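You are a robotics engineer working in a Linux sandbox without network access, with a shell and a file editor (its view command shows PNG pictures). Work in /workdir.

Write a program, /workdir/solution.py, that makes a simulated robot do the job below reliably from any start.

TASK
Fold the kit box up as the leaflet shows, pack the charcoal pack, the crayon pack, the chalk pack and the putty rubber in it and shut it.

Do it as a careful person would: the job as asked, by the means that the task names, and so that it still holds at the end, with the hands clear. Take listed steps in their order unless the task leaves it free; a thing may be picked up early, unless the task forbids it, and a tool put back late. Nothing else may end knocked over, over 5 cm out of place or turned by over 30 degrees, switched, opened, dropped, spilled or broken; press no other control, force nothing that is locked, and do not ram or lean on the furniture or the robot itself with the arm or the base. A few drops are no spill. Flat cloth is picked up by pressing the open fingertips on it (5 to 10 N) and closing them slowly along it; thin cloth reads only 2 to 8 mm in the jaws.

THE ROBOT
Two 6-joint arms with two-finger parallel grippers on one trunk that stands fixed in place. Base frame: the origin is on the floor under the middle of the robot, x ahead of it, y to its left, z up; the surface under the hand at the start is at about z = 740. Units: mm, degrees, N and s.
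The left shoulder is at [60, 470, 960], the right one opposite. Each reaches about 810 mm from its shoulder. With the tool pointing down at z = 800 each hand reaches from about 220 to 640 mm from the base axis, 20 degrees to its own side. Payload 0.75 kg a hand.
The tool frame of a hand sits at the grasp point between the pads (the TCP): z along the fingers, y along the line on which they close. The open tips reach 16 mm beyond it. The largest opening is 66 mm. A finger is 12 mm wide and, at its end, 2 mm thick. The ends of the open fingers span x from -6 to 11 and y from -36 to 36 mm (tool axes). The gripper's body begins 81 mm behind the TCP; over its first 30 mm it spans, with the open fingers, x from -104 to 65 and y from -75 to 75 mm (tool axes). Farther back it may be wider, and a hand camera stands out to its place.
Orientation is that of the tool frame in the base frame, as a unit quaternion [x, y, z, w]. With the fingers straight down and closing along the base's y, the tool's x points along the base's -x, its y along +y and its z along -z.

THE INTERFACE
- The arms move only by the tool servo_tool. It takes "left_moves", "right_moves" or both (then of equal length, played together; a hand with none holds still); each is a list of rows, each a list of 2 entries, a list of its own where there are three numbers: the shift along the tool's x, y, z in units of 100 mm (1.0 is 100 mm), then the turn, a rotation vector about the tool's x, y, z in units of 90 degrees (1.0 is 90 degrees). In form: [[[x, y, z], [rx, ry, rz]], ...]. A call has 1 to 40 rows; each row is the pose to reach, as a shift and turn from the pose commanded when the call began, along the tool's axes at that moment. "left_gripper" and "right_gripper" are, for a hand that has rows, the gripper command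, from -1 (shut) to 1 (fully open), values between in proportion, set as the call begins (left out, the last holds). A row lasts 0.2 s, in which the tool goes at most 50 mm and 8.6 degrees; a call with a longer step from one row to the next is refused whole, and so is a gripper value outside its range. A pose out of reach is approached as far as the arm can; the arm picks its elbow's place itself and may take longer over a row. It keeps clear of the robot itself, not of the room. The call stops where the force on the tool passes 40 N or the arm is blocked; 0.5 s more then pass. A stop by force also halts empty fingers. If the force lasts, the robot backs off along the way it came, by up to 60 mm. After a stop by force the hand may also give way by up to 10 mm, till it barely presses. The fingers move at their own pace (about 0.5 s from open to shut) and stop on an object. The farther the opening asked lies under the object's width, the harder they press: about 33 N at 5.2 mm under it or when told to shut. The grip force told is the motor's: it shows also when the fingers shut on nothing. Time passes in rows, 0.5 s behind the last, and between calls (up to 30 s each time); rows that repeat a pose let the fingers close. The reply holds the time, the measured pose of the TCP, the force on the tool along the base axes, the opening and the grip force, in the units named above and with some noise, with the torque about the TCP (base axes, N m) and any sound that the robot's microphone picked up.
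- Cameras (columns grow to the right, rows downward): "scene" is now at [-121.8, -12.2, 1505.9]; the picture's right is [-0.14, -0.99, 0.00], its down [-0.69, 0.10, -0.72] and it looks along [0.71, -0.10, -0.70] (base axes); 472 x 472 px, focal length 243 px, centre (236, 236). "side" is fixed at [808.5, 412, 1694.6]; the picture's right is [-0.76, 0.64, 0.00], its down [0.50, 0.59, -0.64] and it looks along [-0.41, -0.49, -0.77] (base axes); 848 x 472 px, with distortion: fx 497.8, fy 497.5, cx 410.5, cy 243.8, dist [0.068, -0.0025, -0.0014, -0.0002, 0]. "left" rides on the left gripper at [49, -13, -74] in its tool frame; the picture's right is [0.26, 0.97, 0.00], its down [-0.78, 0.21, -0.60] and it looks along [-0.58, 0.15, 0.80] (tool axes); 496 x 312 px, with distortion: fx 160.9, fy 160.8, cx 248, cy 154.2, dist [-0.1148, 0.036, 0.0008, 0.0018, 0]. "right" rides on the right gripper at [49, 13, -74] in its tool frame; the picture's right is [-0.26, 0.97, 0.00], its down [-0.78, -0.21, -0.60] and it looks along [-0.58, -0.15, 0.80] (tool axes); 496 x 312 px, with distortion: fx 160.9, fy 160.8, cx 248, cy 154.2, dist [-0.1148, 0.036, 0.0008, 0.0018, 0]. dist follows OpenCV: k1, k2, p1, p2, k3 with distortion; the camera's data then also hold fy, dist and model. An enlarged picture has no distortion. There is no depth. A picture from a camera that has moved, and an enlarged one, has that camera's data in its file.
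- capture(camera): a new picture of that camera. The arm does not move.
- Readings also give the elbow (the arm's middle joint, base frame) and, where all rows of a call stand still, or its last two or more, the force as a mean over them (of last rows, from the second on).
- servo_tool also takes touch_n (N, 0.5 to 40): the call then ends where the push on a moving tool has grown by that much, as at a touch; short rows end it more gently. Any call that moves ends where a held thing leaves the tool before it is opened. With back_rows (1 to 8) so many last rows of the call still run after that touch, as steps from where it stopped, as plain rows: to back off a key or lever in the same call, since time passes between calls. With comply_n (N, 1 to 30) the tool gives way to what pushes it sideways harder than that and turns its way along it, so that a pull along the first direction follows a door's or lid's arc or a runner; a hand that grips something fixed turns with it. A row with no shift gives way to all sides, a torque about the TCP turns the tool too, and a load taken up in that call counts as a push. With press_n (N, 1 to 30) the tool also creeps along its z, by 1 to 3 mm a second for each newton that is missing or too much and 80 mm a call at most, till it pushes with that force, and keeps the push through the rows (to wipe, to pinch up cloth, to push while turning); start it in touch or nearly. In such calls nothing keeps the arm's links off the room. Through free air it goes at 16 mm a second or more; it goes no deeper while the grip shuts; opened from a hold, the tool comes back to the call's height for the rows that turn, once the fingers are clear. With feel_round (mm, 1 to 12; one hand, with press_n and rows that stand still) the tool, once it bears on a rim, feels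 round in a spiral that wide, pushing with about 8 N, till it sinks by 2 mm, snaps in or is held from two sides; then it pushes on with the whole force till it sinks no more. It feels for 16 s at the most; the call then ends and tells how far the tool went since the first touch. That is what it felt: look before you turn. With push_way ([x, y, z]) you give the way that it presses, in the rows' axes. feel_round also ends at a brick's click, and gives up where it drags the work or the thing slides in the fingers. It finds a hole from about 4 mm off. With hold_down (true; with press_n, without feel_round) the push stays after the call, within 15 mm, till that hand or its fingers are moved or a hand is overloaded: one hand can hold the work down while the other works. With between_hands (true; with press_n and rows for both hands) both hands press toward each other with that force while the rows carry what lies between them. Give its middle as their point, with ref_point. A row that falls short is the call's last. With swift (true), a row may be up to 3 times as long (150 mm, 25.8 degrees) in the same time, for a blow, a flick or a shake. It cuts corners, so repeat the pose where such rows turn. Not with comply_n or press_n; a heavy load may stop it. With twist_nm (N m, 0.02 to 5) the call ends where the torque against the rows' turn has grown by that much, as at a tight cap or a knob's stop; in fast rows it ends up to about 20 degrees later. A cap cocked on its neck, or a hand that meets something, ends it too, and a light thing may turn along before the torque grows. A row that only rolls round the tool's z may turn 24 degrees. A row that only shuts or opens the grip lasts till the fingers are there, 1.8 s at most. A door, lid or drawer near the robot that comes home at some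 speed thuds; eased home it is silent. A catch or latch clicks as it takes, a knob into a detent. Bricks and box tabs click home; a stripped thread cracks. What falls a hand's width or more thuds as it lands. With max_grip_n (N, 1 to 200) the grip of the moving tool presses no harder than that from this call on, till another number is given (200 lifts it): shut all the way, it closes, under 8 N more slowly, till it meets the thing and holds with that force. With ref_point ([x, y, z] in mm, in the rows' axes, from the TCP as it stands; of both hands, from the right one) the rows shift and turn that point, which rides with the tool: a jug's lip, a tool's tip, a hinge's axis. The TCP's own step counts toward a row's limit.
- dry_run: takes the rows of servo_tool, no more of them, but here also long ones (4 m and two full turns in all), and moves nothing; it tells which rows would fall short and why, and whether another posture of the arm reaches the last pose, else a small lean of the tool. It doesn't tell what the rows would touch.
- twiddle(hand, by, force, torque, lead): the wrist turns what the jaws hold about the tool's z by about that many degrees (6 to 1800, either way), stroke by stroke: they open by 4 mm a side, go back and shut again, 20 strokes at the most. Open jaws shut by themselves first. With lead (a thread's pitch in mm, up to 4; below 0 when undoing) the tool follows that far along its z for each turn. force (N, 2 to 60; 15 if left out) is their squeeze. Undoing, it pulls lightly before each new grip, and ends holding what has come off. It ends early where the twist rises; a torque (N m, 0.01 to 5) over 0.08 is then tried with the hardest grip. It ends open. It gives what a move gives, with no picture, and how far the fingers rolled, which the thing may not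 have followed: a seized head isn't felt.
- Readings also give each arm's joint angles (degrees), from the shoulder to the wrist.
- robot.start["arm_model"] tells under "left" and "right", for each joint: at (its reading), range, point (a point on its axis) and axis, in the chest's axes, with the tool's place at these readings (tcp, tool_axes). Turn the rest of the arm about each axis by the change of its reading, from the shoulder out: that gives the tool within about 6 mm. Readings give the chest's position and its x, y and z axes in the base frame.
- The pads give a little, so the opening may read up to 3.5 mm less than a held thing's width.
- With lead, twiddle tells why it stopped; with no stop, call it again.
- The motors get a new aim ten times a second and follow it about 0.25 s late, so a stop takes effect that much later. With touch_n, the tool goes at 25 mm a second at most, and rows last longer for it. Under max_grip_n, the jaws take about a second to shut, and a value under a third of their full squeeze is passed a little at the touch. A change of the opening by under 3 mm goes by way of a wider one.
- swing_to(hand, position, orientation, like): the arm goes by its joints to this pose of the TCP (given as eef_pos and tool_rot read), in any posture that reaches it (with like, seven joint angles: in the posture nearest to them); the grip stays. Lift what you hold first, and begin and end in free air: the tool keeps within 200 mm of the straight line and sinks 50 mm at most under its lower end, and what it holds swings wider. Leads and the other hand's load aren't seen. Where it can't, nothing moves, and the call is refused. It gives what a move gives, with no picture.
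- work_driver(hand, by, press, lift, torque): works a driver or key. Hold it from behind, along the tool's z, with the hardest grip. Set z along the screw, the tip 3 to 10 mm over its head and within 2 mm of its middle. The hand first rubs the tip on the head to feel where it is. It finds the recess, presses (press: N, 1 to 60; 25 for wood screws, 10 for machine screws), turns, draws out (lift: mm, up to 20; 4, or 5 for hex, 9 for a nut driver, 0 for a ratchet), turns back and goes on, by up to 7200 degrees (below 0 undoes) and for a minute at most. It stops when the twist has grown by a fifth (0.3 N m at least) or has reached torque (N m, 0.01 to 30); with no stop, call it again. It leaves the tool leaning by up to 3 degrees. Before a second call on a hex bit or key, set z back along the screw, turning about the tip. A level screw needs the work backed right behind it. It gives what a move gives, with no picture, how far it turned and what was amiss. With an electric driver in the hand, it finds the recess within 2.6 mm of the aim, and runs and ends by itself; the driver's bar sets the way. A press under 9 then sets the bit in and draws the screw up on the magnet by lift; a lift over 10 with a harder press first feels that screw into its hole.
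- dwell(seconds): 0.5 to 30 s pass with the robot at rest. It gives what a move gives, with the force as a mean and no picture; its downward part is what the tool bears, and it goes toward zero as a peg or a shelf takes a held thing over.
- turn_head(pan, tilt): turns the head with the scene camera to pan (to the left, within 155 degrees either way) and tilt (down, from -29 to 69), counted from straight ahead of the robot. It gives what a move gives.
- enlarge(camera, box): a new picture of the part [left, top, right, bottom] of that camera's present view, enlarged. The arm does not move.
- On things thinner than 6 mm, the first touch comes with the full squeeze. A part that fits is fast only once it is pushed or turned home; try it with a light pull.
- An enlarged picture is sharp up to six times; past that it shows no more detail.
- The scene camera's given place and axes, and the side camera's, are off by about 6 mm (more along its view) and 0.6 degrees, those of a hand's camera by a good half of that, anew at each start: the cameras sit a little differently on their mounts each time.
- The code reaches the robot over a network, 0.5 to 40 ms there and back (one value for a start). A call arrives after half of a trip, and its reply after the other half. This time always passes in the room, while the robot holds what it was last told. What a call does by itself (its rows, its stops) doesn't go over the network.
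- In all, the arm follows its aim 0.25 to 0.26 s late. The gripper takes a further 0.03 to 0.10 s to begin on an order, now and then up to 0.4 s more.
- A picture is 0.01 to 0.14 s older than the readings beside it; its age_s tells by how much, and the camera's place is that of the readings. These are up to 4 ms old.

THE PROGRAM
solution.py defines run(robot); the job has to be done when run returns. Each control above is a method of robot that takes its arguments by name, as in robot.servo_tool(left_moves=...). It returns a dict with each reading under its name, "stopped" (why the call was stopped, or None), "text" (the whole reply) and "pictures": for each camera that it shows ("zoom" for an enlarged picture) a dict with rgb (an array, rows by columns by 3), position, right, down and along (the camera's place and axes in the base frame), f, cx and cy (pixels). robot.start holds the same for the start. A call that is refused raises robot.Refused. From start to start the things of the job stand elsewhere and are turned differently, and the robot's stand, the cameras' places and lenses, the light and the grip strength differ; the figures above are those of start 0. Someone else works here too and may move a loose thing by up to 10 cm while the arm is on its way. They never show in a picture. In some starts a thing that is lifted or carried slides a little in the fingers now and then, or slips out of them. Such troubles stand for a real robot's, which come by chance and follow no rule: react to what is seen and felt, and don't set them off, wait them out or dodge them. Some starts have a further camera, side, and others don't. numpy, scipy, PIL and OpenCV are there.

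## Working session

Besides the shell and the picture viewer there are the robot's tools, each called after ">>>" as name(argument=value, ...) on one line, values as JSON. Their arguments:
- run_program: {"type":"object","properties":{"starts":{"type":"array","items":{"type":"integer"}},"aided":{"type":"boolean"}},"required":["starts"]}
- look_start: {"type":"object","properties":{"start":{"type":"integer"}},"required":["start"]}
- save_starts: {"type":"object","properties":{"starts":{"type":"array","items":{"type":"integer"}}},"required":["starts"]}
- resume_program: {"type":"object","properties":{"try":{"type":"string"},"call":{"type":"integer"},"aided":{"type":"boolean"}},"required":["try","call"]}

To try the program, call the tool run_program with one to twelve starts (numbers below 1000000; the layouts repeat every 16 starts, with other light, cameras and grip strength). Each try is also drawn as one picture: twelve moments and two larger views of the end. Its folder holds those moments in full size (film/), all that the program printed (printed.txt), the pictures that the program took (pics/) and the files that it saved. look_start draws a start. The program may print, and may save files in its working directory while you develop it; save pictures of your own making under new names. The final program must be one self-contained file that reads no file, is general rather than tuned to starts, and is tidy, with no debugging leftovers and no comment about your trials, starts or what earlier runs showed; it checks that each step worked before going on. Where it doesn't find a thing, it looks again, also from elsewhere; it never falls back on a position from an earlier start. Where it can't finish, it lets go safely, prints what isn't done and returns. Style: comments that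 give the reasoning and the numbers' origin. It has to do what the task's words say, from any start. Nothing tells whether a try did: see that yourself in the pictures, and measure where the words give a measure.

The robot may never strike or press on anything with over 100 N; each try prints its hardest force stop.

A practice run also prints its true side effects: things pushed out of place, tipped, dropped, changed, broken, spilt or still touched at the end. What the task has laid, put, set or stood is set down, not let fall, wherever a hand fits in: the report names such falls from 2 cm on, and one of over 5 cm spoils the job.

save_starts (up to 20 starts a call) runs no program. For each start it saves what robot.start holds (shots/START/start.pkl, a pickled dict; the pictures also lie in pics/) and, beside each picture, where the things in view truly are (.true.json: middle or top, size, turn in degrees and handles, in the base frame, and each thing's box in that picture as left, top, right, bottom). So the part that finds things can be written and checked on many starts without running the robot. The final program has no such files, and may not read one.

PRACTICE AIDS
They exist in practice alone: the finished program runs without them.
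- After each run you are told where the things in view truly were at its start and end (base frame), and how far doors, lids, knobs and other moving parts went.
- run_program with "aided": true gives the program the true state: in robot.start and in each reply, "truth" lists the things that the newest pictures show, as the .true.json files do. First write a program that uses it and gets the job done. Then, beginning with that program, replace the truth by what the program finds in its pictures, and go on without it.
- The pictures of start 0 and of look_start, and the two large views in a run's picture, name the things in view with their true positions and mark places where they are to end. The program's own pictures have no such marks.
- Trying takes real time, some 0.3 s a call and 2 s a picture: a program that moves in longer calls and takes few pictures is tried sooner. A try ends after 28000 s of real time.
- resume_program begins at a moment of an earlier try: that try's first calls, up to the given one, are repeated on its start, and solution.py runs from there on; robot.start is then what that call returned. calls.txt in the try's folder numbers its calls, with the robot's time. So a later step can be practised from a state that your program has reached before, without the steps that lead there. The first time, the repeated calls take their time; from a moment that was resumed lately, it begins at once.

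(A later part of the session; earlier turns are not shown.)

>>> resume_program(try="030_start4", call=64, aided=true)

```text
start 4: the program ran to its end; ended at 426 s after 274 calls; force stops 0; side effects: none; picture: runs/033_start4/film.png
truly, at the start (base frame, mm): kit box middle [412.0, 35.0, 741.0], turned -165.0 degrees; charcoal pack middle [512.0, 430.0, 749.0], turned -65.0 degrees; kit box inside top [413.0, 33.0, 743.0], turned -165.0 degrees; crayon pack middle [650.0, 365.0, 748.0], turned 138.0 degrees; chalk pack middle [631.0, -557.0, 750.0], turned 45.0 degrees; putty rubber middle [500.0, -499.0, 749.0], turned 42.0 degrees; kit box front wall middle [378.0, 158.0, 741.0], turned to -0.0 degrees (shut 90.0, open 0.0); kit box wall top middle [370.0, 187.0, 741.0], turned to -0.0 degrees (shut 90.0, open 0.0); kit box right lid wing middle [371.0, -241.0, 741.0], turned to 0.0 degrees (shut 90.0, open 0.0); kit box right back ear middle [328.0, -121.0, 741.0], turned to 0.0 degrees (shut 90.0, open 0.0); kit box inner wall middle [362.0, 215.0, 741.0], turned to 0.0 degrees (shut 90.0, open 0.0); kit box lid middle [479.0, -207.0, 741.0], turned to 0.0 degrees (shut 90.0, open 0.0); kit box left front ear middle [497.0, 190.0, 741.0], turned to -0.0 degrees (shut 90.0, open 0.0); kit box back wall middle [447.0, -89.0, 741.0], turned to -0.0 degrees (shut 90.0, open 0.0); kit box right front ear middle [260.0, 125.0, 741.0], turned to -0.0 degrees (shut 90.0, open 0.0); kit box left side middle [531.0, 68.0, 741.0], turned to 0.0 degrees (shut 90.0, open 0.0)
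truly, at the end (base frame, mm): kit box middle [437.0, 139.0, 742.0], turned -179.0 degrees; charcoal pack middle [512.0, 430.0, 749.0], turned -65.0 degrees; kit box inside top [437.0, 138.0, 743.0], turned -179.0 degrees; crayon pack middle [650.0, 365.0, 748.0], turned 138.0 degrees; chalk pack middle [631.0, -557.0, 750.0], turned 45.0 degrees; putty rubber middle [500.0, -499.0, 749.0], turned 42.0 degrees; kit box left lid wing middle [533.0, -114.0, 763.0], turned to 88.2 degrees (shut 90.0, open 0.0); kit box lid middle [440.0, -112.0, 741.0], turned to 0.0 degrees (shut 90.0, open 0.0); kit box lid flap middle [442.0, -230.0, 742.0], turned to 0.7 degrees (shut 90.0, open 0.0); kit box right lid wing middle [328.0, -117.0, 742.0], turned to 0.1 degrees (shut 90.0, open 0.0); kit box right back ear middle [316.0, 10.0, 742.0], turned to 0.1 degrees (shut 90.0, open 0.0); kit box back wall middle [439.0, 11.0, 742.0], turned to -0.0 degrees (shut 90.0, open 0.0); kit box left back ear middle [540.0, 13.0, 768.0], turned to -3.1 degrees (shut 90.0, open 0.0); kit box right side middle [314.0, 137.0, 742.0], turned to 0.5 degrees (shut 90.0, open 0.0); kit box left side middle [536.0, 141.0, 768.0], turned to 83.4 degrees (shut 90.0, open 0.0); box leaflet middle [839.0, -123.0, 873.0], turned -88.0 degrees
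truly, parts that move: kit box front wall turns from 90 (shut) to 0 (open) degrees: -0 at the start, -0 to 0.2 on the way, 0 at the end; kit box wall top turns from 90 (shut) to 0 (open) degrees: -0 at the start, -0 to 0.7 on the way, 0.5 at the end; kit box right lid wing turns from 90 (shut) to 0 (open) degrees: 0 at the start, 0 to 1.1 on the way, 0.1 at the end; kit box right back ear turns from 90 (shut) to 0 (open) degrees: 0 at the start, 0 to 0.1 on the way, 0.1 at the end; kit box inner wall turns from 90 (shut) to 0 (open) degrees: 0 at the start, 0 to 0 on the way, -0 at the end; kit box lid turns from 90 (shut) to 0 (open) degrees: 0 at the start, -0.1 to 0.2 on the way, 0 at the end; kit box left front ear turns from 90 (shut) to 0 (open) degrees: -0 at the start, -16.5 to 0.1 on the way, -3.1 at the end; kit box back wall turns from 90 (shut) to 0 (open) degrees: -0 at the start, -0.2 to 0.1 on the way, -0 at the end
```

```bash
cd /workdir; cat runs/033_start4/trace.txt | sed 's/, 74[0-9].0\]/]/; s/ F \[[^]]*\]//' | cut -c1-150
```

```text
side- left [ 0.1  0.3 -0.9]
[72] l lift 0 push 14.0 up -2.0 height 1.2: err [-2.5 -4.   0.4] w 42.1 g None side-=0 box [403.0, 143.0] -179.0 0
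[74] l lift 0 push 17.6 up -2.0 height 1.2: err [-2.4 -4.2  0.4] w 42.1 g None side-=0 box [403.0, 143.0] -179.0 0
[76] l lift 0 push 21.1 up -2.0 height 1.1: err [-2.3 -4.3  0.3] w 42.9 g None side-=0 box [403.0, 143.0] -179.0 0
[78] l lift 0 push 24.0 up -2.0 height 1.1: err [-1.6 -4.9  0.4] w 43.3 g None side-=0 box [403.0, 143.0] -179.0 0
[80] l lift 0 push 24.0 up -2.0 height 1.1: err [-1.6 -5.   0.4] w 43.3 g None side-=0 box [403.0, 143.0] -179.0 0
[82] l lift 0 push 24.0 up -2.0 height 1.2: err [-1.5 -5.2  0.5] w 43.3 g None side-=0 box [403.0, 143.0] -179.0 0
[84] l lift 0 push 24.0 up -2.0 height 1.2: err [-1.5 -5.3  0.5] w 43.3 g None side-=0 box [403.0, 143.0] -179.0 0
[86] l lift 0 push 24.0 up -2.0 height 1.2: err [-1.4 -5.4  0.5] w 43.3 g None side-=0 box [403.0, 143.0] -179.0 0
[88] l lift 0 push 24.0 up -2.0 height 1.3: err [-1.5 -5.5  0.6] w 43.3 g None side-=0 box [402.0, 144.0] -179.0 0
[90] l lift 0 push 24.0 up -2.0 height 1.3: err [-1.4 -5.5  0.6] w 43.3 g None side-=0 box [402.0, 144.0] -179.0 0
[92] l lift 0 push 24.0 up -2.0 height 1.3: err [-1.4 -5.6  0.6] w 43.3 g None side-=0 box [402.0, 144.0] -179.0 0
[94] l lift 0 push 24.0 up -2.0 height 1.4: err [-1.4 -5.7  0.7] w 43.3 g None side-=0 box [402.0, 144.0] -179.0 0
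[96] l lift 0 push 24.0 up -2.0 height 1.4: err [-1.4 -5.8  0.7] w 43.3 g None side-=0 box [402.0, 144.0] -179.0 0
[98] l lift 0 push 24.0 up -2.0 height 1.5: err [-1.3 -5.8  0.8] w 42.9 g None side-=0 box [402.0, 144.0] -179.0 0
[101] l under: err [ 0.3 -0.2  0.9] w 53.5 g None side-=1 box [403.0, 144.0] -179.0 0
[103] l swept 14.0: err [-2.  -1.1  3.8] w 54.4 g None side-=137 box [399.0, 147.0] -177.0 0
[105] l swept 18.3: err [-0.9 -1.4  2.4] w 54.4 g None side-=140 box [399.0, 147.0] -177.0 0
[107] l swept 20.9: err [ 0.1 -1.4  2.1] w 54.8 g None side-=141 box [399.0, 147.0] -177.0 0
[109] l swept 22.0: err [ 0.4 -1.4  1.8] w 55.2 g None side-=142 box [399.0, 147.0] -177.0 0
[111] l held 151: err [ 0.6 -1.5  1.6] w 55.2 g None side-=142 box [399.0, 147.0] -177.0 0
[116] update True box [399.8 146.8] -176.7 true [399.0, 146.0] -177.0 tilt 0 | side- 87/84 | front ear- 0/-3 | back ear- -0/-3
== MARK 116 t=206 real=87 side-
wing- right [ 0.1 -0.6 -0.8]
[124] r lift 0 push 14.0 up -2.0 height -1.1: err [-1.4  2.6 -1.9] w 42.5 g None wing-=0 box [399.0, 145.0] -177.0 0
[126] r lift 0 push 17.4 up -2.0 height -1.0: err [-0.4  3.6 -1.7] w 42.5 g None wing-=0 box [398.0, 144.0] -177.0 0
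[128] r lift 0 push 20.9 up -2.0 height -1.0: err [-0.2  3.8 -1.7] w 42.5 g None wing-=0 box [398.0, 144.0] -177.0 0
[130] r lift 0 push 24.0 up -2.0 height -1.0: err [ 0.1  3.9 -1.7] w 43.2 g None wing-=0 box [398.0, 144.0] -177.0 0
[132] r lift 0 push 24.0 up -2.0 height -0.9: err [ 0.6  4.2 -1.5] w 43.2 g None wing-=0 box [398.0, 144.0] -177.0 0
[134] r lift 0 push 24.0 up -2.0 height -0.7: err [ 0.7  4.2 -1.3] w 43.2 g None wing-=1 box [398.0, 144.0] -177.0 0
[136] r lift 0 push 24.0 up -2.0 height -0.4: err [ 0.7  4.3 -1. ] w 42.8 g None wing-=1 box [398.0, 144.0] -177.0 0
[138] r lift 0 push 24.0 up -2.0 height -0.2: err [ 0.6  4.4 -0.8] w 43.1 g None wing-=1 box [398.0, 144.0] -177.0 0
[140] r lift 0 push 24.0 up -2.0 height -0.0: err [ 0.5  4.4 -0.6] w 43.1 g None wing-=2 box [398.0, 144.0] -177.0 0
[142] r lift 0 push 24.0 up -2.0 height 0.1: err [ 0.5  4.4 -0.5] w 43.1 g None wing-=2 box [398.0, 144.0] -177.0 0
[144] r lift 0 push 24.0 up -2.0 height 0.2: err [ 0.5  4.4 -0.4] w 43.1 g None wing-=2 box [398.0, 144.0] -177.0 0
[146] r lift 0 push 24.0 up -2.0 height 0.4: err [ 0.5  4.5 -0.2] w 42.8 g None wing-=2 box [398.0, 143.0] -177.0 0
[148] r lift 0 push 24.0 up -2.0 height 0.5: err [ 0.5  4.5 -0.1] w 42.8 g None wing-=2 box [398.0, 143.0] -177.0 0
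[150] r lift 0 push 24.0 up -2.0 height 0.5: err [ 0.5  4.5 -0.1] w 42.7 g None wing-=2 box [398.0, 143.0] -177.0 0
[153] r under: err [ 0.3 -0.4  0.2] w 53.8 g None wing-=1 box [398.0, 143.0] -177.0 0
[155] r swept 14.0: err [-1.   1.3  1.6] w 54.3 g None wing-=141 box [400.0, 141.0] -179.0 0
[157] r swept 15.9: err [ 0.6  1.3 -0.4] w 54.9 g None wing-=147 box [400.0, 141.0] -179.0 0
[159] r swept 15.3: err [ 1.   1.3 -0.7] w 54.9 g None wing-=148 box [400.0, 141.0] -179.0 0
[161] r swept 14.2: err [ 1.4  1.4 -0.9] w 54.6 g None wing-=149 box [400.0, 141.0] -179.0 0
[163] r held 157: err [ 1.8  1.3 -1.3] w 54.6 g None wing-=150 box [400.0, 141.0] -179.0 0
[168] update True box [404.  143.6] -179.0 true [401.0, 142.0] -179.0 tilt 0 | side- 87/84 | back ear- -0/-3 | wing- 90/88
== MARK 168 t=258 real=196 wing-
[182] update True box [434.4 139.3] -179.4 true [435.0, 138.0] -180.0 tilt 0 | side- 86/84 | front ear- -0/-3 | back ear- -0/-3 | wing- 91/88
== MARK 182 t=290 real=233 moved
side+ right [-0.1 -0.6 -0.8]
[190] r lift 0 push 14.0 up -2.0 height 0.1: err [ 3.7  0.3 -0.7] w 42.1 g None side+=0 box [436.0, 137.0] -180.0 0
[192] r lift 0 push 17.6 up -2.0 height 0.2: err [ 3.4  0.1 -0.7] w 42.2 g None side+=0 box [436.0, 137.0] -180.0 0
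[194] r lift 0 push 21.1 up -2.0 height 0.3: err [ 2.4 -0.8 -0.5] w 42.7 g None side+=0 box [437.0, 138.0] 180.0 0
[196] r lift 0 push 24.0 up -2.0 height 0.2: err [ 2.4 -1.1 -0.5] w 42.9 g None side+=0 box [437.0, 138.0] 180.0 0
[198] r lift 0 push 24.0 up -2.0 height 0.3: err [ 2.3 -1.2 -0.5] w 42.7 g None side+=0 box [437.0, 138.0] 180.0 0
[200] r lift 0 push 24.0 up -2.0 height 0.3: err [ 2.3 -1.2 -0.5] w 42.7 g None side+=0 box [437.0, 138.0] 180.0 0
[202] r lift 0 push 24.0 up -2.0 height 0.3: err [ 2.2 -1.3 -0.5] w 42.7 g None side+=0 box [437.0, 138.0] 180.0 0
[204] r lift 0 push 24.0 up -2.0 height 0.1: err [ 2.2 -1.4 -0.7] w 42.7 g None side+=0 box [437.0, 138.0] 180.0 0
[206] r lift 0 push 24.0 up -2.0 height 0.0: err [ 2.2 -1.4 -0.7] w 43.2 g None side+=0 box [437.0, 138.0] 180.0 0
[208] r lift 0 push 24.0 up -2.0 height 0.0: err [ 2.1 -1.5 -0.7] w 43.2 g None side+=0 box [437.0, 138.0] 180.0 0
[210] r lift 0 push 24.0 up -2.0 height 0.0: err [ 2.1 -1.5 -0.7] w 43.2 g None side+=0 box [437.0, 138.0] 180.0 0
[212] r lift 0 push 24.0 up -2.0 height 0.0: err [ 2.1 -1.6 -0.7] w 43.2 g None side+=0 box [437.0, 138.0] 180.0 0
[214] r lift 0 push 24.0 up -2.0 height 0.0: err [ 2.1 -1.6 -0.7] w 43.2 g None side+=0 box [437.0, 138.0] 180.0 0
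[216] r lift 0 push 24.0 up -2.0 height 0.0: err [ 2.1 -1.7 -0.7] w 43.2 g None side+=0 box [437.0, 138.0] 180.0 0
[219] r under: err [-0.1  0.4  0.9] w 54.1 g None side+=1 box [437.0, 138.0] -180.0 0
[221] r swept 14.0: err [ -0.6   9.4 -19.4] w 54.1 g None side+=0 box [437.0, 138.0] -180.0 0
[223] r swept 0.0: err [ -0.5   5.9 -14.5] w 54.1 g None side+=0 box [437.0, 138.0] -180.0 0
[225] r swept 0.0: err [ -0.5   5.1 -13.6] w 54.1 g None side+=0 box [437.0, 138.0] -180.0 0
[227] r swept 0.0: err [ -0.7   4.9 -12.9] w 54.1 g None side+=0 box [437.0, 138.0] -180.0 0
[229] r held 151: err [ -0.8   4.5 -12.4] w 54.1 g None side+=0 box [437.0, 138.0] -180.0 0
[234] update True box [437.  140.8] -179.6 true [437.0, 138.0] -180.0 tilt 0 | side+ 2/0 | side- 86/83 | front ear- -0/-3 | back ear- -0/-3
== MARK 234 t=335 real=294 side+
flap right [ 0.  -0.2 -1. ]
[242] r lift 0 push 14.0 up -2.0 height -0.4: err [-0.3  6.6 -2. ] w 41.8 g None flap=0 box [437.0, 138.0] -180.0 0
[244] r lift 0 push 17.7 up -2.0 height -0.4: err [-0.7  6.3 -1.9] w 42.6 g None flap=0 box [437.0, 138.0] -180.0 0
[246] r lift 0 push 21.1 up -2.0 height -0.3: err [-0.8  6.1 -1.8] w 42.6 g None flap=0 box [437.0, 138.0] -180.0 0
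[248] r lift 0 push 24.0 up -2.0 height -0.4: err [-1.   5.7 -1.9] w 42.6 g None flap=0 box [437.0, 138.0] -180.0 0
[250] r lift 0 push 24.0 up -2.0 height -0.4: err [-1.1  5.7 -2. ] w 42.6 g None flap=0 box [437.0, 138.0] -180.0 0
[252] r lift 0 push 24.0 up -2.0 height -0.3: err [-1.3  5.5 -1.9] w 42.6 g None flap=0 box [437.0, 138.0] -180.0 0
[254] r lift 0 push 24.0 up -2.0 height -0.3: err [-1.4  5.4 -1.9] w 42.6 g None flap=0 box [437.0, 138.0] -180.0 0
[256] r lift 0 push 24.0 up -2.0 height -0.3: err [-1.5  5.3 -1.9] w 42.6 g None flap=0 box [437.0, 138.0] -180.0 0
[258] r lift 0 push 24.0 up -2.0 height -0.0: err [-1.4  5.1 -1.5] w 42.6 g None flap=0 box [437.0, 138.0] -180.0 0
[260] r lift 0 push 24.0 up -2.0 height -0.0: err [-1.5  5.  -1.5] w 42.6 g None flap=0 box [437.0, 138.0] -180.0 0
[262] r lift 0 push 24.0 up -2.0 height -0.0: err [-1.6  5.  -1.5] w 42.6 g None flap=0 box [437.0, 138.0] -180.0 0
[264] r lift 0 push 24.0 up -2.0 height -0.0: err [-1.7  4.9 -1.5] w 42.6 g None flap=0 box [437.0, 139.0] -180.0 0
[266] r lift 0 push 24.0 up -2.0 height -0.1: err [-1.8  4.8 -1.5] w 42.8 g None flap=0 box [437.0, 139.0] -180.0 0
[268] r lift 0 push 24.0 up -2.0 height -0.1: err [-1.8  4.7 -1.5] w 42.8 g None flap=0 box [437.0, 139.0] -180.0 0
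[271] r under: err [-0.3 -0.1  0.3] w 53.7 g None flap=0 box [438.0, 139.0] -180.0 0
[273] r swept 14.0: err [ 6.2  2.3 -9.8] w 53.7 g None flap=1 box [437.0, 139.0] -180.0 0
[275] r swept 5.3: err [ 3.1  0.7 -8.2] w 53.8 g None flap=1 box [437.0, 139.0] -180.0 0
[277] r swept 0.0: err [ 0.5 -0.7 -7.2] w 53.8 g None flap=1 box [437.0, 139.0] -180.0 0
[279] r swept 0.0: err [ 0.5 -0.6 -7.2] w 53.8 g None flap=1 box [437.0, 139.0] -180.0 0
[281] r held 163: err [ 0.6 -0.6 -7.2] w 53.8 g None flap=1 box [437.0, 139.0] -180.0 0
[286] update True box [435.5 140.3] -179.3 true [437.0, 140.0] -180.0 tilt 0 | side+ 2/0 | side- 86/83 | back ear- -0/-3 | wing- 91/88
== MARK 286 t=384 real=362 flap
wing+ left [-0.2  0.6 -0.8]
[294] l lift 0 push 14.0 up -2.0 height 0.4: err [ 4.9  0.6 -1.4] w 41.5 g None wing+=0 box [437.0, 139.0] -180.0 0
[296] l lift 0 push 17.8 up -2.0 height 0.4: err [ 4.9  1.  -1.2] w 41.7 g None wing+=0 box [437.0, 139.0] -179.0 0
[298] l lift 0 push 21.4 up -2.0 height 0.3: err [ 4.3  1.2 -1.2] w 42.5 g None wing+=0 box [437.0, 139.0] -179.0 0
[300] l lift 0 push 24.0 up -2.0 height 0.3: err [ 3.7  1.9 -1.1] w 42.4 g None wing+=0 box [436.0, 139.0] -179.0 0
[302] l lift 0 push 24.0 up -2.0 height 0.3: err [ 3.7  2.  -1.1] w 42.4 g None wing+=0 box [436.0, 139.0] -179.0 0
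[304] l lift 0 push 24.0 up -2.0 height 0.3: err [ 3.7  2.  -1.1] w 42.4 g None wing+=0 box [436.0, 139.0] -179.0 0
[306] l lift 0 push 24.0 up -2.0 height 0.3: err [ 3.7  2.  -1.1] w 42.4 g None wing+=0 box [436.0, 139.0] -179.0 0
[308] l lift 0 push 24.0 up -2.0 height 0.3: err [ 3.6  2.  -1.2] w 42.4 g None wing+=0 box [436.0, 139.0] -179.0 0
[310] l lift 0 push 24.0 up -2.0 height 0.3: err [ 3.6  2.  -1.2] w 42.4 g None wing+=0 box [436.0, 139.0] -179.0 0
[312] l lift 0 push 24.0 up -2.0 height 0.3: err [ 3.6  2.1 -1.2] w 42.4 g None wing+=0 box [436.0, 139.0] -179.0 0
[314] l lift 0 push 24.0 up -2.0 height 0.3: err [ 3.6  2.1 -1.2] w 42.4 g None wing+=0 box [436.0, 139.0] -179.0 0
[316] l lift 0 push 24.0 up -2.0 height 0.3: err [ 3.6  2.1 -1.2] w 42.4 g None wing+=0 box [436.0, 139.0] -179.0 0
[318] l lift 0 push 24.0 up -2.0 height 0.3: err [ 3.6  2.1 -1.2] w 42.4 g None wing+=0 box [436.0, 139.0] -179.0 0
[320] l lift 0 push 24.0 up -2.0 height 0.3: err [ 3.6  2.1 -1.2] w 42.4 g None wing+=0 box [436.0, 139.0] -179.0 0
[323] l under: err [-0.3 -1.1  0.1] w 54.3 g None wing+=1 box [437.0, 139.0] -179.0 0
[325] l swept 14.0: err [ -0.3  -7.2 -12.3] w 54.2 g None wing+=0 box [437.0, 139.0] -179.0 0
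[327] l swept 2.5: err [-1.  -4.8 -9.9] w 54.1 g None wing+=0 box [437.0, 139.0] -179.0 0
[329] l swept 0.0: err [-1.3 -4.  -8.8] w 54.1 g None wing+=0 box [437.0, 139.0] -179.0 0
[331] l swept 0.0: err [-1.3 -3.7 -8.7] w 54.1 g None wing+=0 box [437.0, 139.0] -179.0 0
[333] l held 157: err [-1.3 -3.5 -8.5] w 54.1 g None wing+=0 box [437.0, 139.0] -179.0 0
[338] update True box [435.9 140.3] -178.9 true [437.0, 139.0] -179.0 tilt 0 | side+ 2/0 | side- 86/83 | back ear- -0/-3 | wing- 91/88
== MARK 338 t=426 real=443 wing+
```

```bash
cd /workdir; ls; ls src tools old runs | head -120; wc -l src/*
```

```text
__pycache__
log.pkl
old
pics
runs
shots
solution.py
src
start0
states.pkl
tools
views.pkl
old:
e_job_single.py

runs:
002_start0
003_start13
004_start13
005_start13
006_start13
006_start4
007_start4
008_start4
009_start4
010_start4
011_start13
012_start13
013_start2
014_start13
014_start4
015_start4
016_start4
017_start4
018_start4
019_start4
020_start4
022_start4
023_start4
024_start4
025_start4
026_start4
027_start4
028_start4
029_start4
030_start4
031_start4
032_start4
033_start4

src:
a_geom.py
b_card.py
c2_find.py
c_see.py
d2_look.py
d_move.py
e_job.py

tools:
build.sh
common.py
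dev.py
drawfit.py
e1.py
e10.py
e2.py
e3.py
e4.py
e5.py
e6.py
e7.py
e8.py
e9.py
fitarm.py
fitj.py
fitviews.py
lib0.py
lib1.py
load.py
mock.py
mock2.py
mont.py
vis.py
x1.py
x2.py
x3.py
  156 src/a_geom.py
  127 src/b_card.py
   56 src/c2_find.py
  228 src/c_see.py
   99 src/d2_look.py
  214 src/d_move.py
  208 src/e_job.py
 1088 total
```

```bash
cd /workdir; cat src/a_geom.py src/b_card.py
```

```text
"""Folds the kit box, packs the four packs in it and shuts it.

Lengths are in mm, angles in degrees, forces in N.  Positions are true ones in the base frame; the arms' readings
are corrected by a calibration that is made on the flat blank at the beginning.
"""
from collections import namedtuple
from copy import copy
from itertools import product

import cv2
import numpy as np
from scipy.optimize import least_squares
from scipy.spatial.transform import Rotation

TABLE = 740.
UP = np.array([0., 0., 1.])


class Trouble(Exception):
    """A step did not go as planned.  The hands withdraw and the step is planned anew from a fresh look."""


class NoWay(Trouble):
    """Something stands in a hand's way."""


def unit(v):
    v = np.asarray(v, float)
    return v / np.linalg.norm(v)


def sind(a):
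    return np.sin(np.radians(a))


def cosd(a):
    return np.cos(np.radians(a))


def wrap(a, period=360.):
    return (a + period / 2) % period - period / 2


def turn(vector):
    """Rotation matrix of a rotation vector in degrees."""
    return Rotation.from_rotvec(np.radians(vector)).as_matrix()


def turn_of(R):
    return np.degrees(Rotation.from_matrix(R).as_rotvec())


def about_y(a):
    c, s = cosd(a), sind(a)
    return np.array([[c, 0, s], [0, 1, 0], [-s, 0, c]])


def about_z(a):
    c, s = cosd(a), sind(a)
    return np.array([[c, -s, 0], [s, c, 0], [0, 0, 1]])


def tool_frame(z, y):
    """Tool orientation with the fingers along z, closing as nearly along y as they can."""
    z = unit(z)
    y = unit(y - np.dot(y, z) * z)
    return np.column_stack([np.cross(y, z), y, z])


# ---------------------------------------------------------------------------------------------------- the arms
# Link lengths and joint ranges (less a little) are those of robot.start["arm_model"]; the wrist is kept off its
# straight, singular posture.  "side" is +1 for the left arm and -1 for the right one, whose rolling joints count
# the other way round.
UPPER_ARM = np.array([59.55, 0., 300.])
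FOREARM = 300.
WRIST_TO_TCP = 199.7
JOINT_RANGE = np.array([[-172, 172], [-102, 68], [4, 176], [-150, 150], [10, 122], [-168, 168.]])
STIFFNESS = np.array([8., 5.2, 7.5, 1.8, 3.4, 1.])   # N m per degree by which a joint trails its command


def shoulder(side):
    return np.array([60., 470. * side, 960.])


def arm_chain(side, q):
    """TCP, tool orientation, and each joint's axis and a point on it."""
    A = about_z(-side * q[0])
    B = A @ about_y(q[1])
    C = B @ about_y(q[2])
    D = C @ about_z(-side * q[3])
    R = D @ about_y(q[4]) @ about_z(-side * q[5])
    s = shoulder(side)
    elbow = s + B @ UPPER_ARM
    wrist = elbow + FOREARM * C[:, 2]
    axes = np.array([-side * UP, A[:, 1], A[:, 1], -side * C[:, 2], D[:, 1], -side * R[:, 2]])
    return wrist + WRIST_TO_TCP * R[:, 2], R, axes, np.array([s, s, elbow, wrist, wrist, wrist])


def arm_joints(side, p, R):
    """Joint angles for a pose with the wrist bent down, and their margin to the ends of range and reach."""
    w = p - WRIST_TO_TCP * R[:, 2] - shoulder(side)
    upper, kink = np.linalg.norm(UPPER_ARM), np.degrees(np.arctan2(UPPER_ARM[0], UPPER_ARM[2]))
    reach = np.linalg.norm(w)
    bend = np.degrees(np.arccos(np.clip((reach ** 2 - upper ** 2 - FOREARM ** 2) / (2 * upper * FOREARM), -1, 1)))
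    pan = np.degrees(np.arctan2(w[1], w[0]))
    lift = np.degrees(np.arctan2(np.hypot(w[0], w[1]), w[2])
                      - np.arctan2(FOREARM * sind(bend), upper + FOREARM * cosd(bend)))
    M = (about_z(pan) @ about_y(lift + bend)).T @ R
    q = np.r_[-side * pan, lift - kink, bend + kink, np.degrees(
        [-side * np.arctan2(M[1, 2], M[0, 2]), np.arccos(np.clip(M[2, 2], -1, 1)),
         -side * np.arctan2(M[2, 1], -M[2, 0])])]
    # The last 10 mm of reach leave the elbow nearly straight; 3 mm of reach count as a degree.
    return q, min(np.min(q - JOINT_RANGE[:, 0]), np.min(JOINT_RANGE[:, 1] - q), (596 - reach) / 3)


def joint_load(side, q):
    """Degrees by which gravity pulls each joint off its command, and half the play that its friction leaves.

    The factors (degrees per metre of lever) were fitted to readings against commands in free air.
    """
    _, R, axes, at = arm_chain(side, q)
    elbow, wrist = at[2], at[3]
    hand = wrist + 100 * R[:, 2]

    def lever(i, point):
        d = point - at[i]
        return (axes[i, 1] * d[0] - axes[i, 0] * d[1]) / 1000

    sag = np.array([0, .32 * lever(1, elbow) + 1.23 * lever(1, wrist) + 1.46 * lever(1, hand),
                    .28 * lever(2, wrist) + 1.07 * lever(2, hand), 4.3 * lever(3, hand), 2.1 * lever(4, hand), 0])
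    return sag, np.array([.16, .28 + 1.7 * abs(lever(1, hand)), .42, .17, .28, .18])


def fingertip(y=0.):
    """Middle of a fingertip's end in the tool frame; y is half the opening, signed for the finger meant."""
    return np.array([2.5, y, 16.])


FINGER = ((2, 10, 6), (4, -8, 12), (8, -35, 19), (12, -65, 25))     # spheres: outward of the pad, along z, radius


def hand_spheres(side, p, R, opening):
    """Centres and radii of spheres that cover the gripper (the interface gives its size) and the forearm."""
    y = opening / 2
    parts = np.array([[0, s * (y + d), z, r] for s in (1, -1) for d, z, r in FINGER]
                     + [[0, 50, -100, 27], [0, -50, -100, 27], [0, 0, -108, 38], [48, 0, -82, 22], [-76, 0, -108, 32],
                        [-42, 0, -118, 30], [0, 0, -155, 42], [0, 0, -200, 40]], float)
    at = arm_chain(side, arm_joints(side, p, R)[0])[3]
    forearm = [at[3] + (at[2] - at[3]) * k for k in (.2, .4, .6, .8, 1)]
    return np.vstack([p + parts[:, :3] @ R.T, forearm]), np.r_[parts[:, 3], [38] * 5]


def gap_between(a, b):
    return np.min(np.linalg.norm(a[0][:, None] - b[0], axis=2) - a[1][:, None] - b[1])


# ---------------------------------------------------------------------------------------------------- the blank
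# Box axes: the origin lies on the table under the middle of the base, v runs toward the lid, u across.
# The outlines were measured on pictures of the flat blank.
HALF = 1.5                                           # half the card's thickness


def mirrored(outline):
    return [(-u, v) for u, v in outline[::-1]]


def both_halves(outline):
    return outline + mirrored(outline)


SIDE = [(96.5, -98.5), (149.6, -98.5), (149.6, 98.5), (96.5, 98.5)]
BACK_EAR = [(100.2, 98.2), (147.9, 98.2), (147.9, 138.2), (137.9, 157.9), (100.2, 157.9)]
FRONT_EAR = [(u, -v) for u, v in BACK_EAR[::-1]]
WING = [(91.9, 160), (102, 162.1), (110.3, 168.2), (119.4, 178.1), (127.7, 191.3), (137, 208.7), (137, 323.5),
        (91.9, 340.5)]
# name: (panel that it hangs on, a point of its crease, way from the crease to its free edge, outline)
PANELS = {
    'base': (None, None, None, both_halves([(96.5, -101.5), (96.5, 101.5)])),
    'side+': ('base', (96.5, 0), (1, 0), SIDE),
    'side-': ('base', (-96.5, 0), (-1, 0), mirrored(SIDE)),
    'front ear+': ('side+', (124, -98.2), (0, -1), FRONT_EAR),
    'front ear-': ('side-', (-124, -98.2), (0, -1), mirrored(FRONT_EAR)),
    'back ear+': ('side+', (124, 98.2), (0, 1), BACK_EAR),
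    'back ear-': ('side-', (-124, 98.2), (0, 1), mirrored(BACK_EAR)),
    'front': ('base', (0, -101.5), (0, -1), both_halves([(97.9, -154.6), (97.9, -101.5)])),
    'top': ('front', (0, -154.6), (0, -1), both_halves([(93.7, -161.4), (93.7, -154.6)])),
    'inner': ('top', (0, -161.4), (0, -1), both_halves(
        [(34.6, -213), (36.8, -216), (68.4, -216), (70.3, -213), (90.5, -213), (93.7, -161.4)])),
    'back': ('base', (0, 101.5), (0, 1), both_halves([(96.5, 101.5), (96.5, 154.6)])),
    'lid': ('back', (0, 154.6), (0, 1), both_halves([(91.9, 154.6), (91.9, 347.6)])),
    'wing+': ('lid', (91.9, 266), (1, 0), WING),
    'wing-': ('lid', (-91.9, 266), (-1, 0), mirrored(WING)),
    'flap': ('lid', (0, 347.6), (0, 1), both_halves([(86.5, 347.6), (75.5, 392.6)])),
}
NAMES = list(PANELS)
CREASES = NAMES[1:]


def edge_points():
    """Points every 5 mm round all panels: their panel's number, flat position and outward direction."""
    found = []
    for i, (_, _, _, outline) in enumerate(PANELS.values()):
        corners = np.array(outline, float)
        for a, b in zip(corners, np.roll(corners, -1, 0)):
            count, along = int(np.linalg.norm(b - a) / 5), unit(b - a)
            found += [[i, *(a + (b - a) * (j + .5) / count), 0, along[1], -along[0], 0] for j in range(count)]
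    found = np.array(found)
    return found[:, 0].astype(int), found[:, 1:4], found[:, 4:]


def half_planes(outline):
    """Outward directions and distances of the sides of an outline's hull, repeated to make eight of them."""
    hull = cv2.convexHull(np.float32(outline))[:, 0].astype(float)
    along = np.roll(hull, -1, 0) - hull
    outward = np.c_[along[:, 1], -along[:, 0]] / np.linalg.norm(along, axis=1)[:, None]
    return np.resize(outward, (8, 2)).T, np.resize(np.sum(outward * hull, 1), (1, 8))


def hangs_on(name, crease):
    return name is not None and (name == crease or hangs_on(PANELS[name][0], crease))


EDGE_PANEL, EDGE_POINT, EDGE_OUTWARD = edge_points()
OUTWARD, LIMIT = (np.array(part) for part in zip(*(half_planes(panel[3]) for panel in PANELS.values())))
MOVED_BY = np.array([[hangs_on(name, crease) for crease in CREASES] for name in NAMES])


class Box:
    """The blank at some place with its creases at some angles (0 flat, 90 as in the shut box)."""

    def __init__(self, x, y, yaw, angles):
        self.origin, self.yaw, self.axes = np.array([x, y, TABLE]), yaw, about_z(yaw)
        self.angles = {name: angles.get(name, 0.) for name in CREASES}
        # For each panel, rotation and shift from flat box coordinates to the base frame.
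        self.frames = {'base': (self.axes, self.origin + HALF * UP)}
        for name in CREASES:
            parent, point, (du, dv), _ = PANELS[name]
            fold, point = turn(np.array([dv, -du, 0]) * self.angles[name]), np.r_[point, 0.]
            R, t = self.frames[parent]
            self.frames[name] = R @ fold, t + R @ (point - fold @ point)
        self.turns, self.shifts = (np.array(part) for part in zip(*self.frames.values()))

    def but(self, angles):
        return Box(*self.origin[:2], self.yaw, {**self.angles, **angles})

    def at(self, u, v, z=0.):
        return self.origin + self.axes @ [u, v, z]

    def way(self, u, v, z=0.):
        return self.axes @ [u, v, z]

    def local(self, point):
        return (point - self.origin) @ self.axes

    def on(self, name, u, v, z=0.):
        """Where the point of a panel now is that lies at (u, v), z over the card's middle, in the flat blank."""
        R, t = self.frames[name]
        return t + R @ [u, v, z]

    def crease(self, name):
        """A point of the crease, the way in which the panel runs when flat, and the way in which it folds."""
        parent, point, way, _ = PANELS[name]
        R = self.frames[parent][0]
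        return self.on(parent, *point), R @ np.r_[way, 0.], R[:, 2]

    def edges(self):
        """The edge points with their outward directions and their panels' normals."""
        R, t = self.turns[EDGE_PANEL], self.shifts[EDGE_PANEL]
        return np.einsum('nij,nj->ni', R, EDGE_POINT) + t, np.einsum('nij,nj->ni', R, EDGE_OUTWARD), R[:, :, 2]

    def first_hit(self, eye, rays):
        """For each ray, the multiple of its length at which it first meets a panel (infinite if it meets none)."""
        start, ways = (eye - self.shifts[:, None]) @ self.turns, rays @ self.turns
        far = -start[..., 2] / np.where(np.abs(ways[..., 2]) < 1e-9, 1e-9, ways[..., 2])
        inside = np.all((start[..., :2] + far[..., None] * ways[..., :2]) @ OUTWARD < LIMIT, 2)
        return np.min(np.where(inside & (far > 0), far, np.inf), 0)

    def gaps(self, spheres):
        """Gaps between the panels (rows) and spheres (columns)."""
        flat = (spheres[0] - self.shifts[:, None]) @ self.turns
        beside = np.maximum(np.max(flat[..., :2] @ OUTWARD - LIMIT, 2), 0)
        return np.hypot(beside, flat[..., 2]) - spheres[1] - HALF
```

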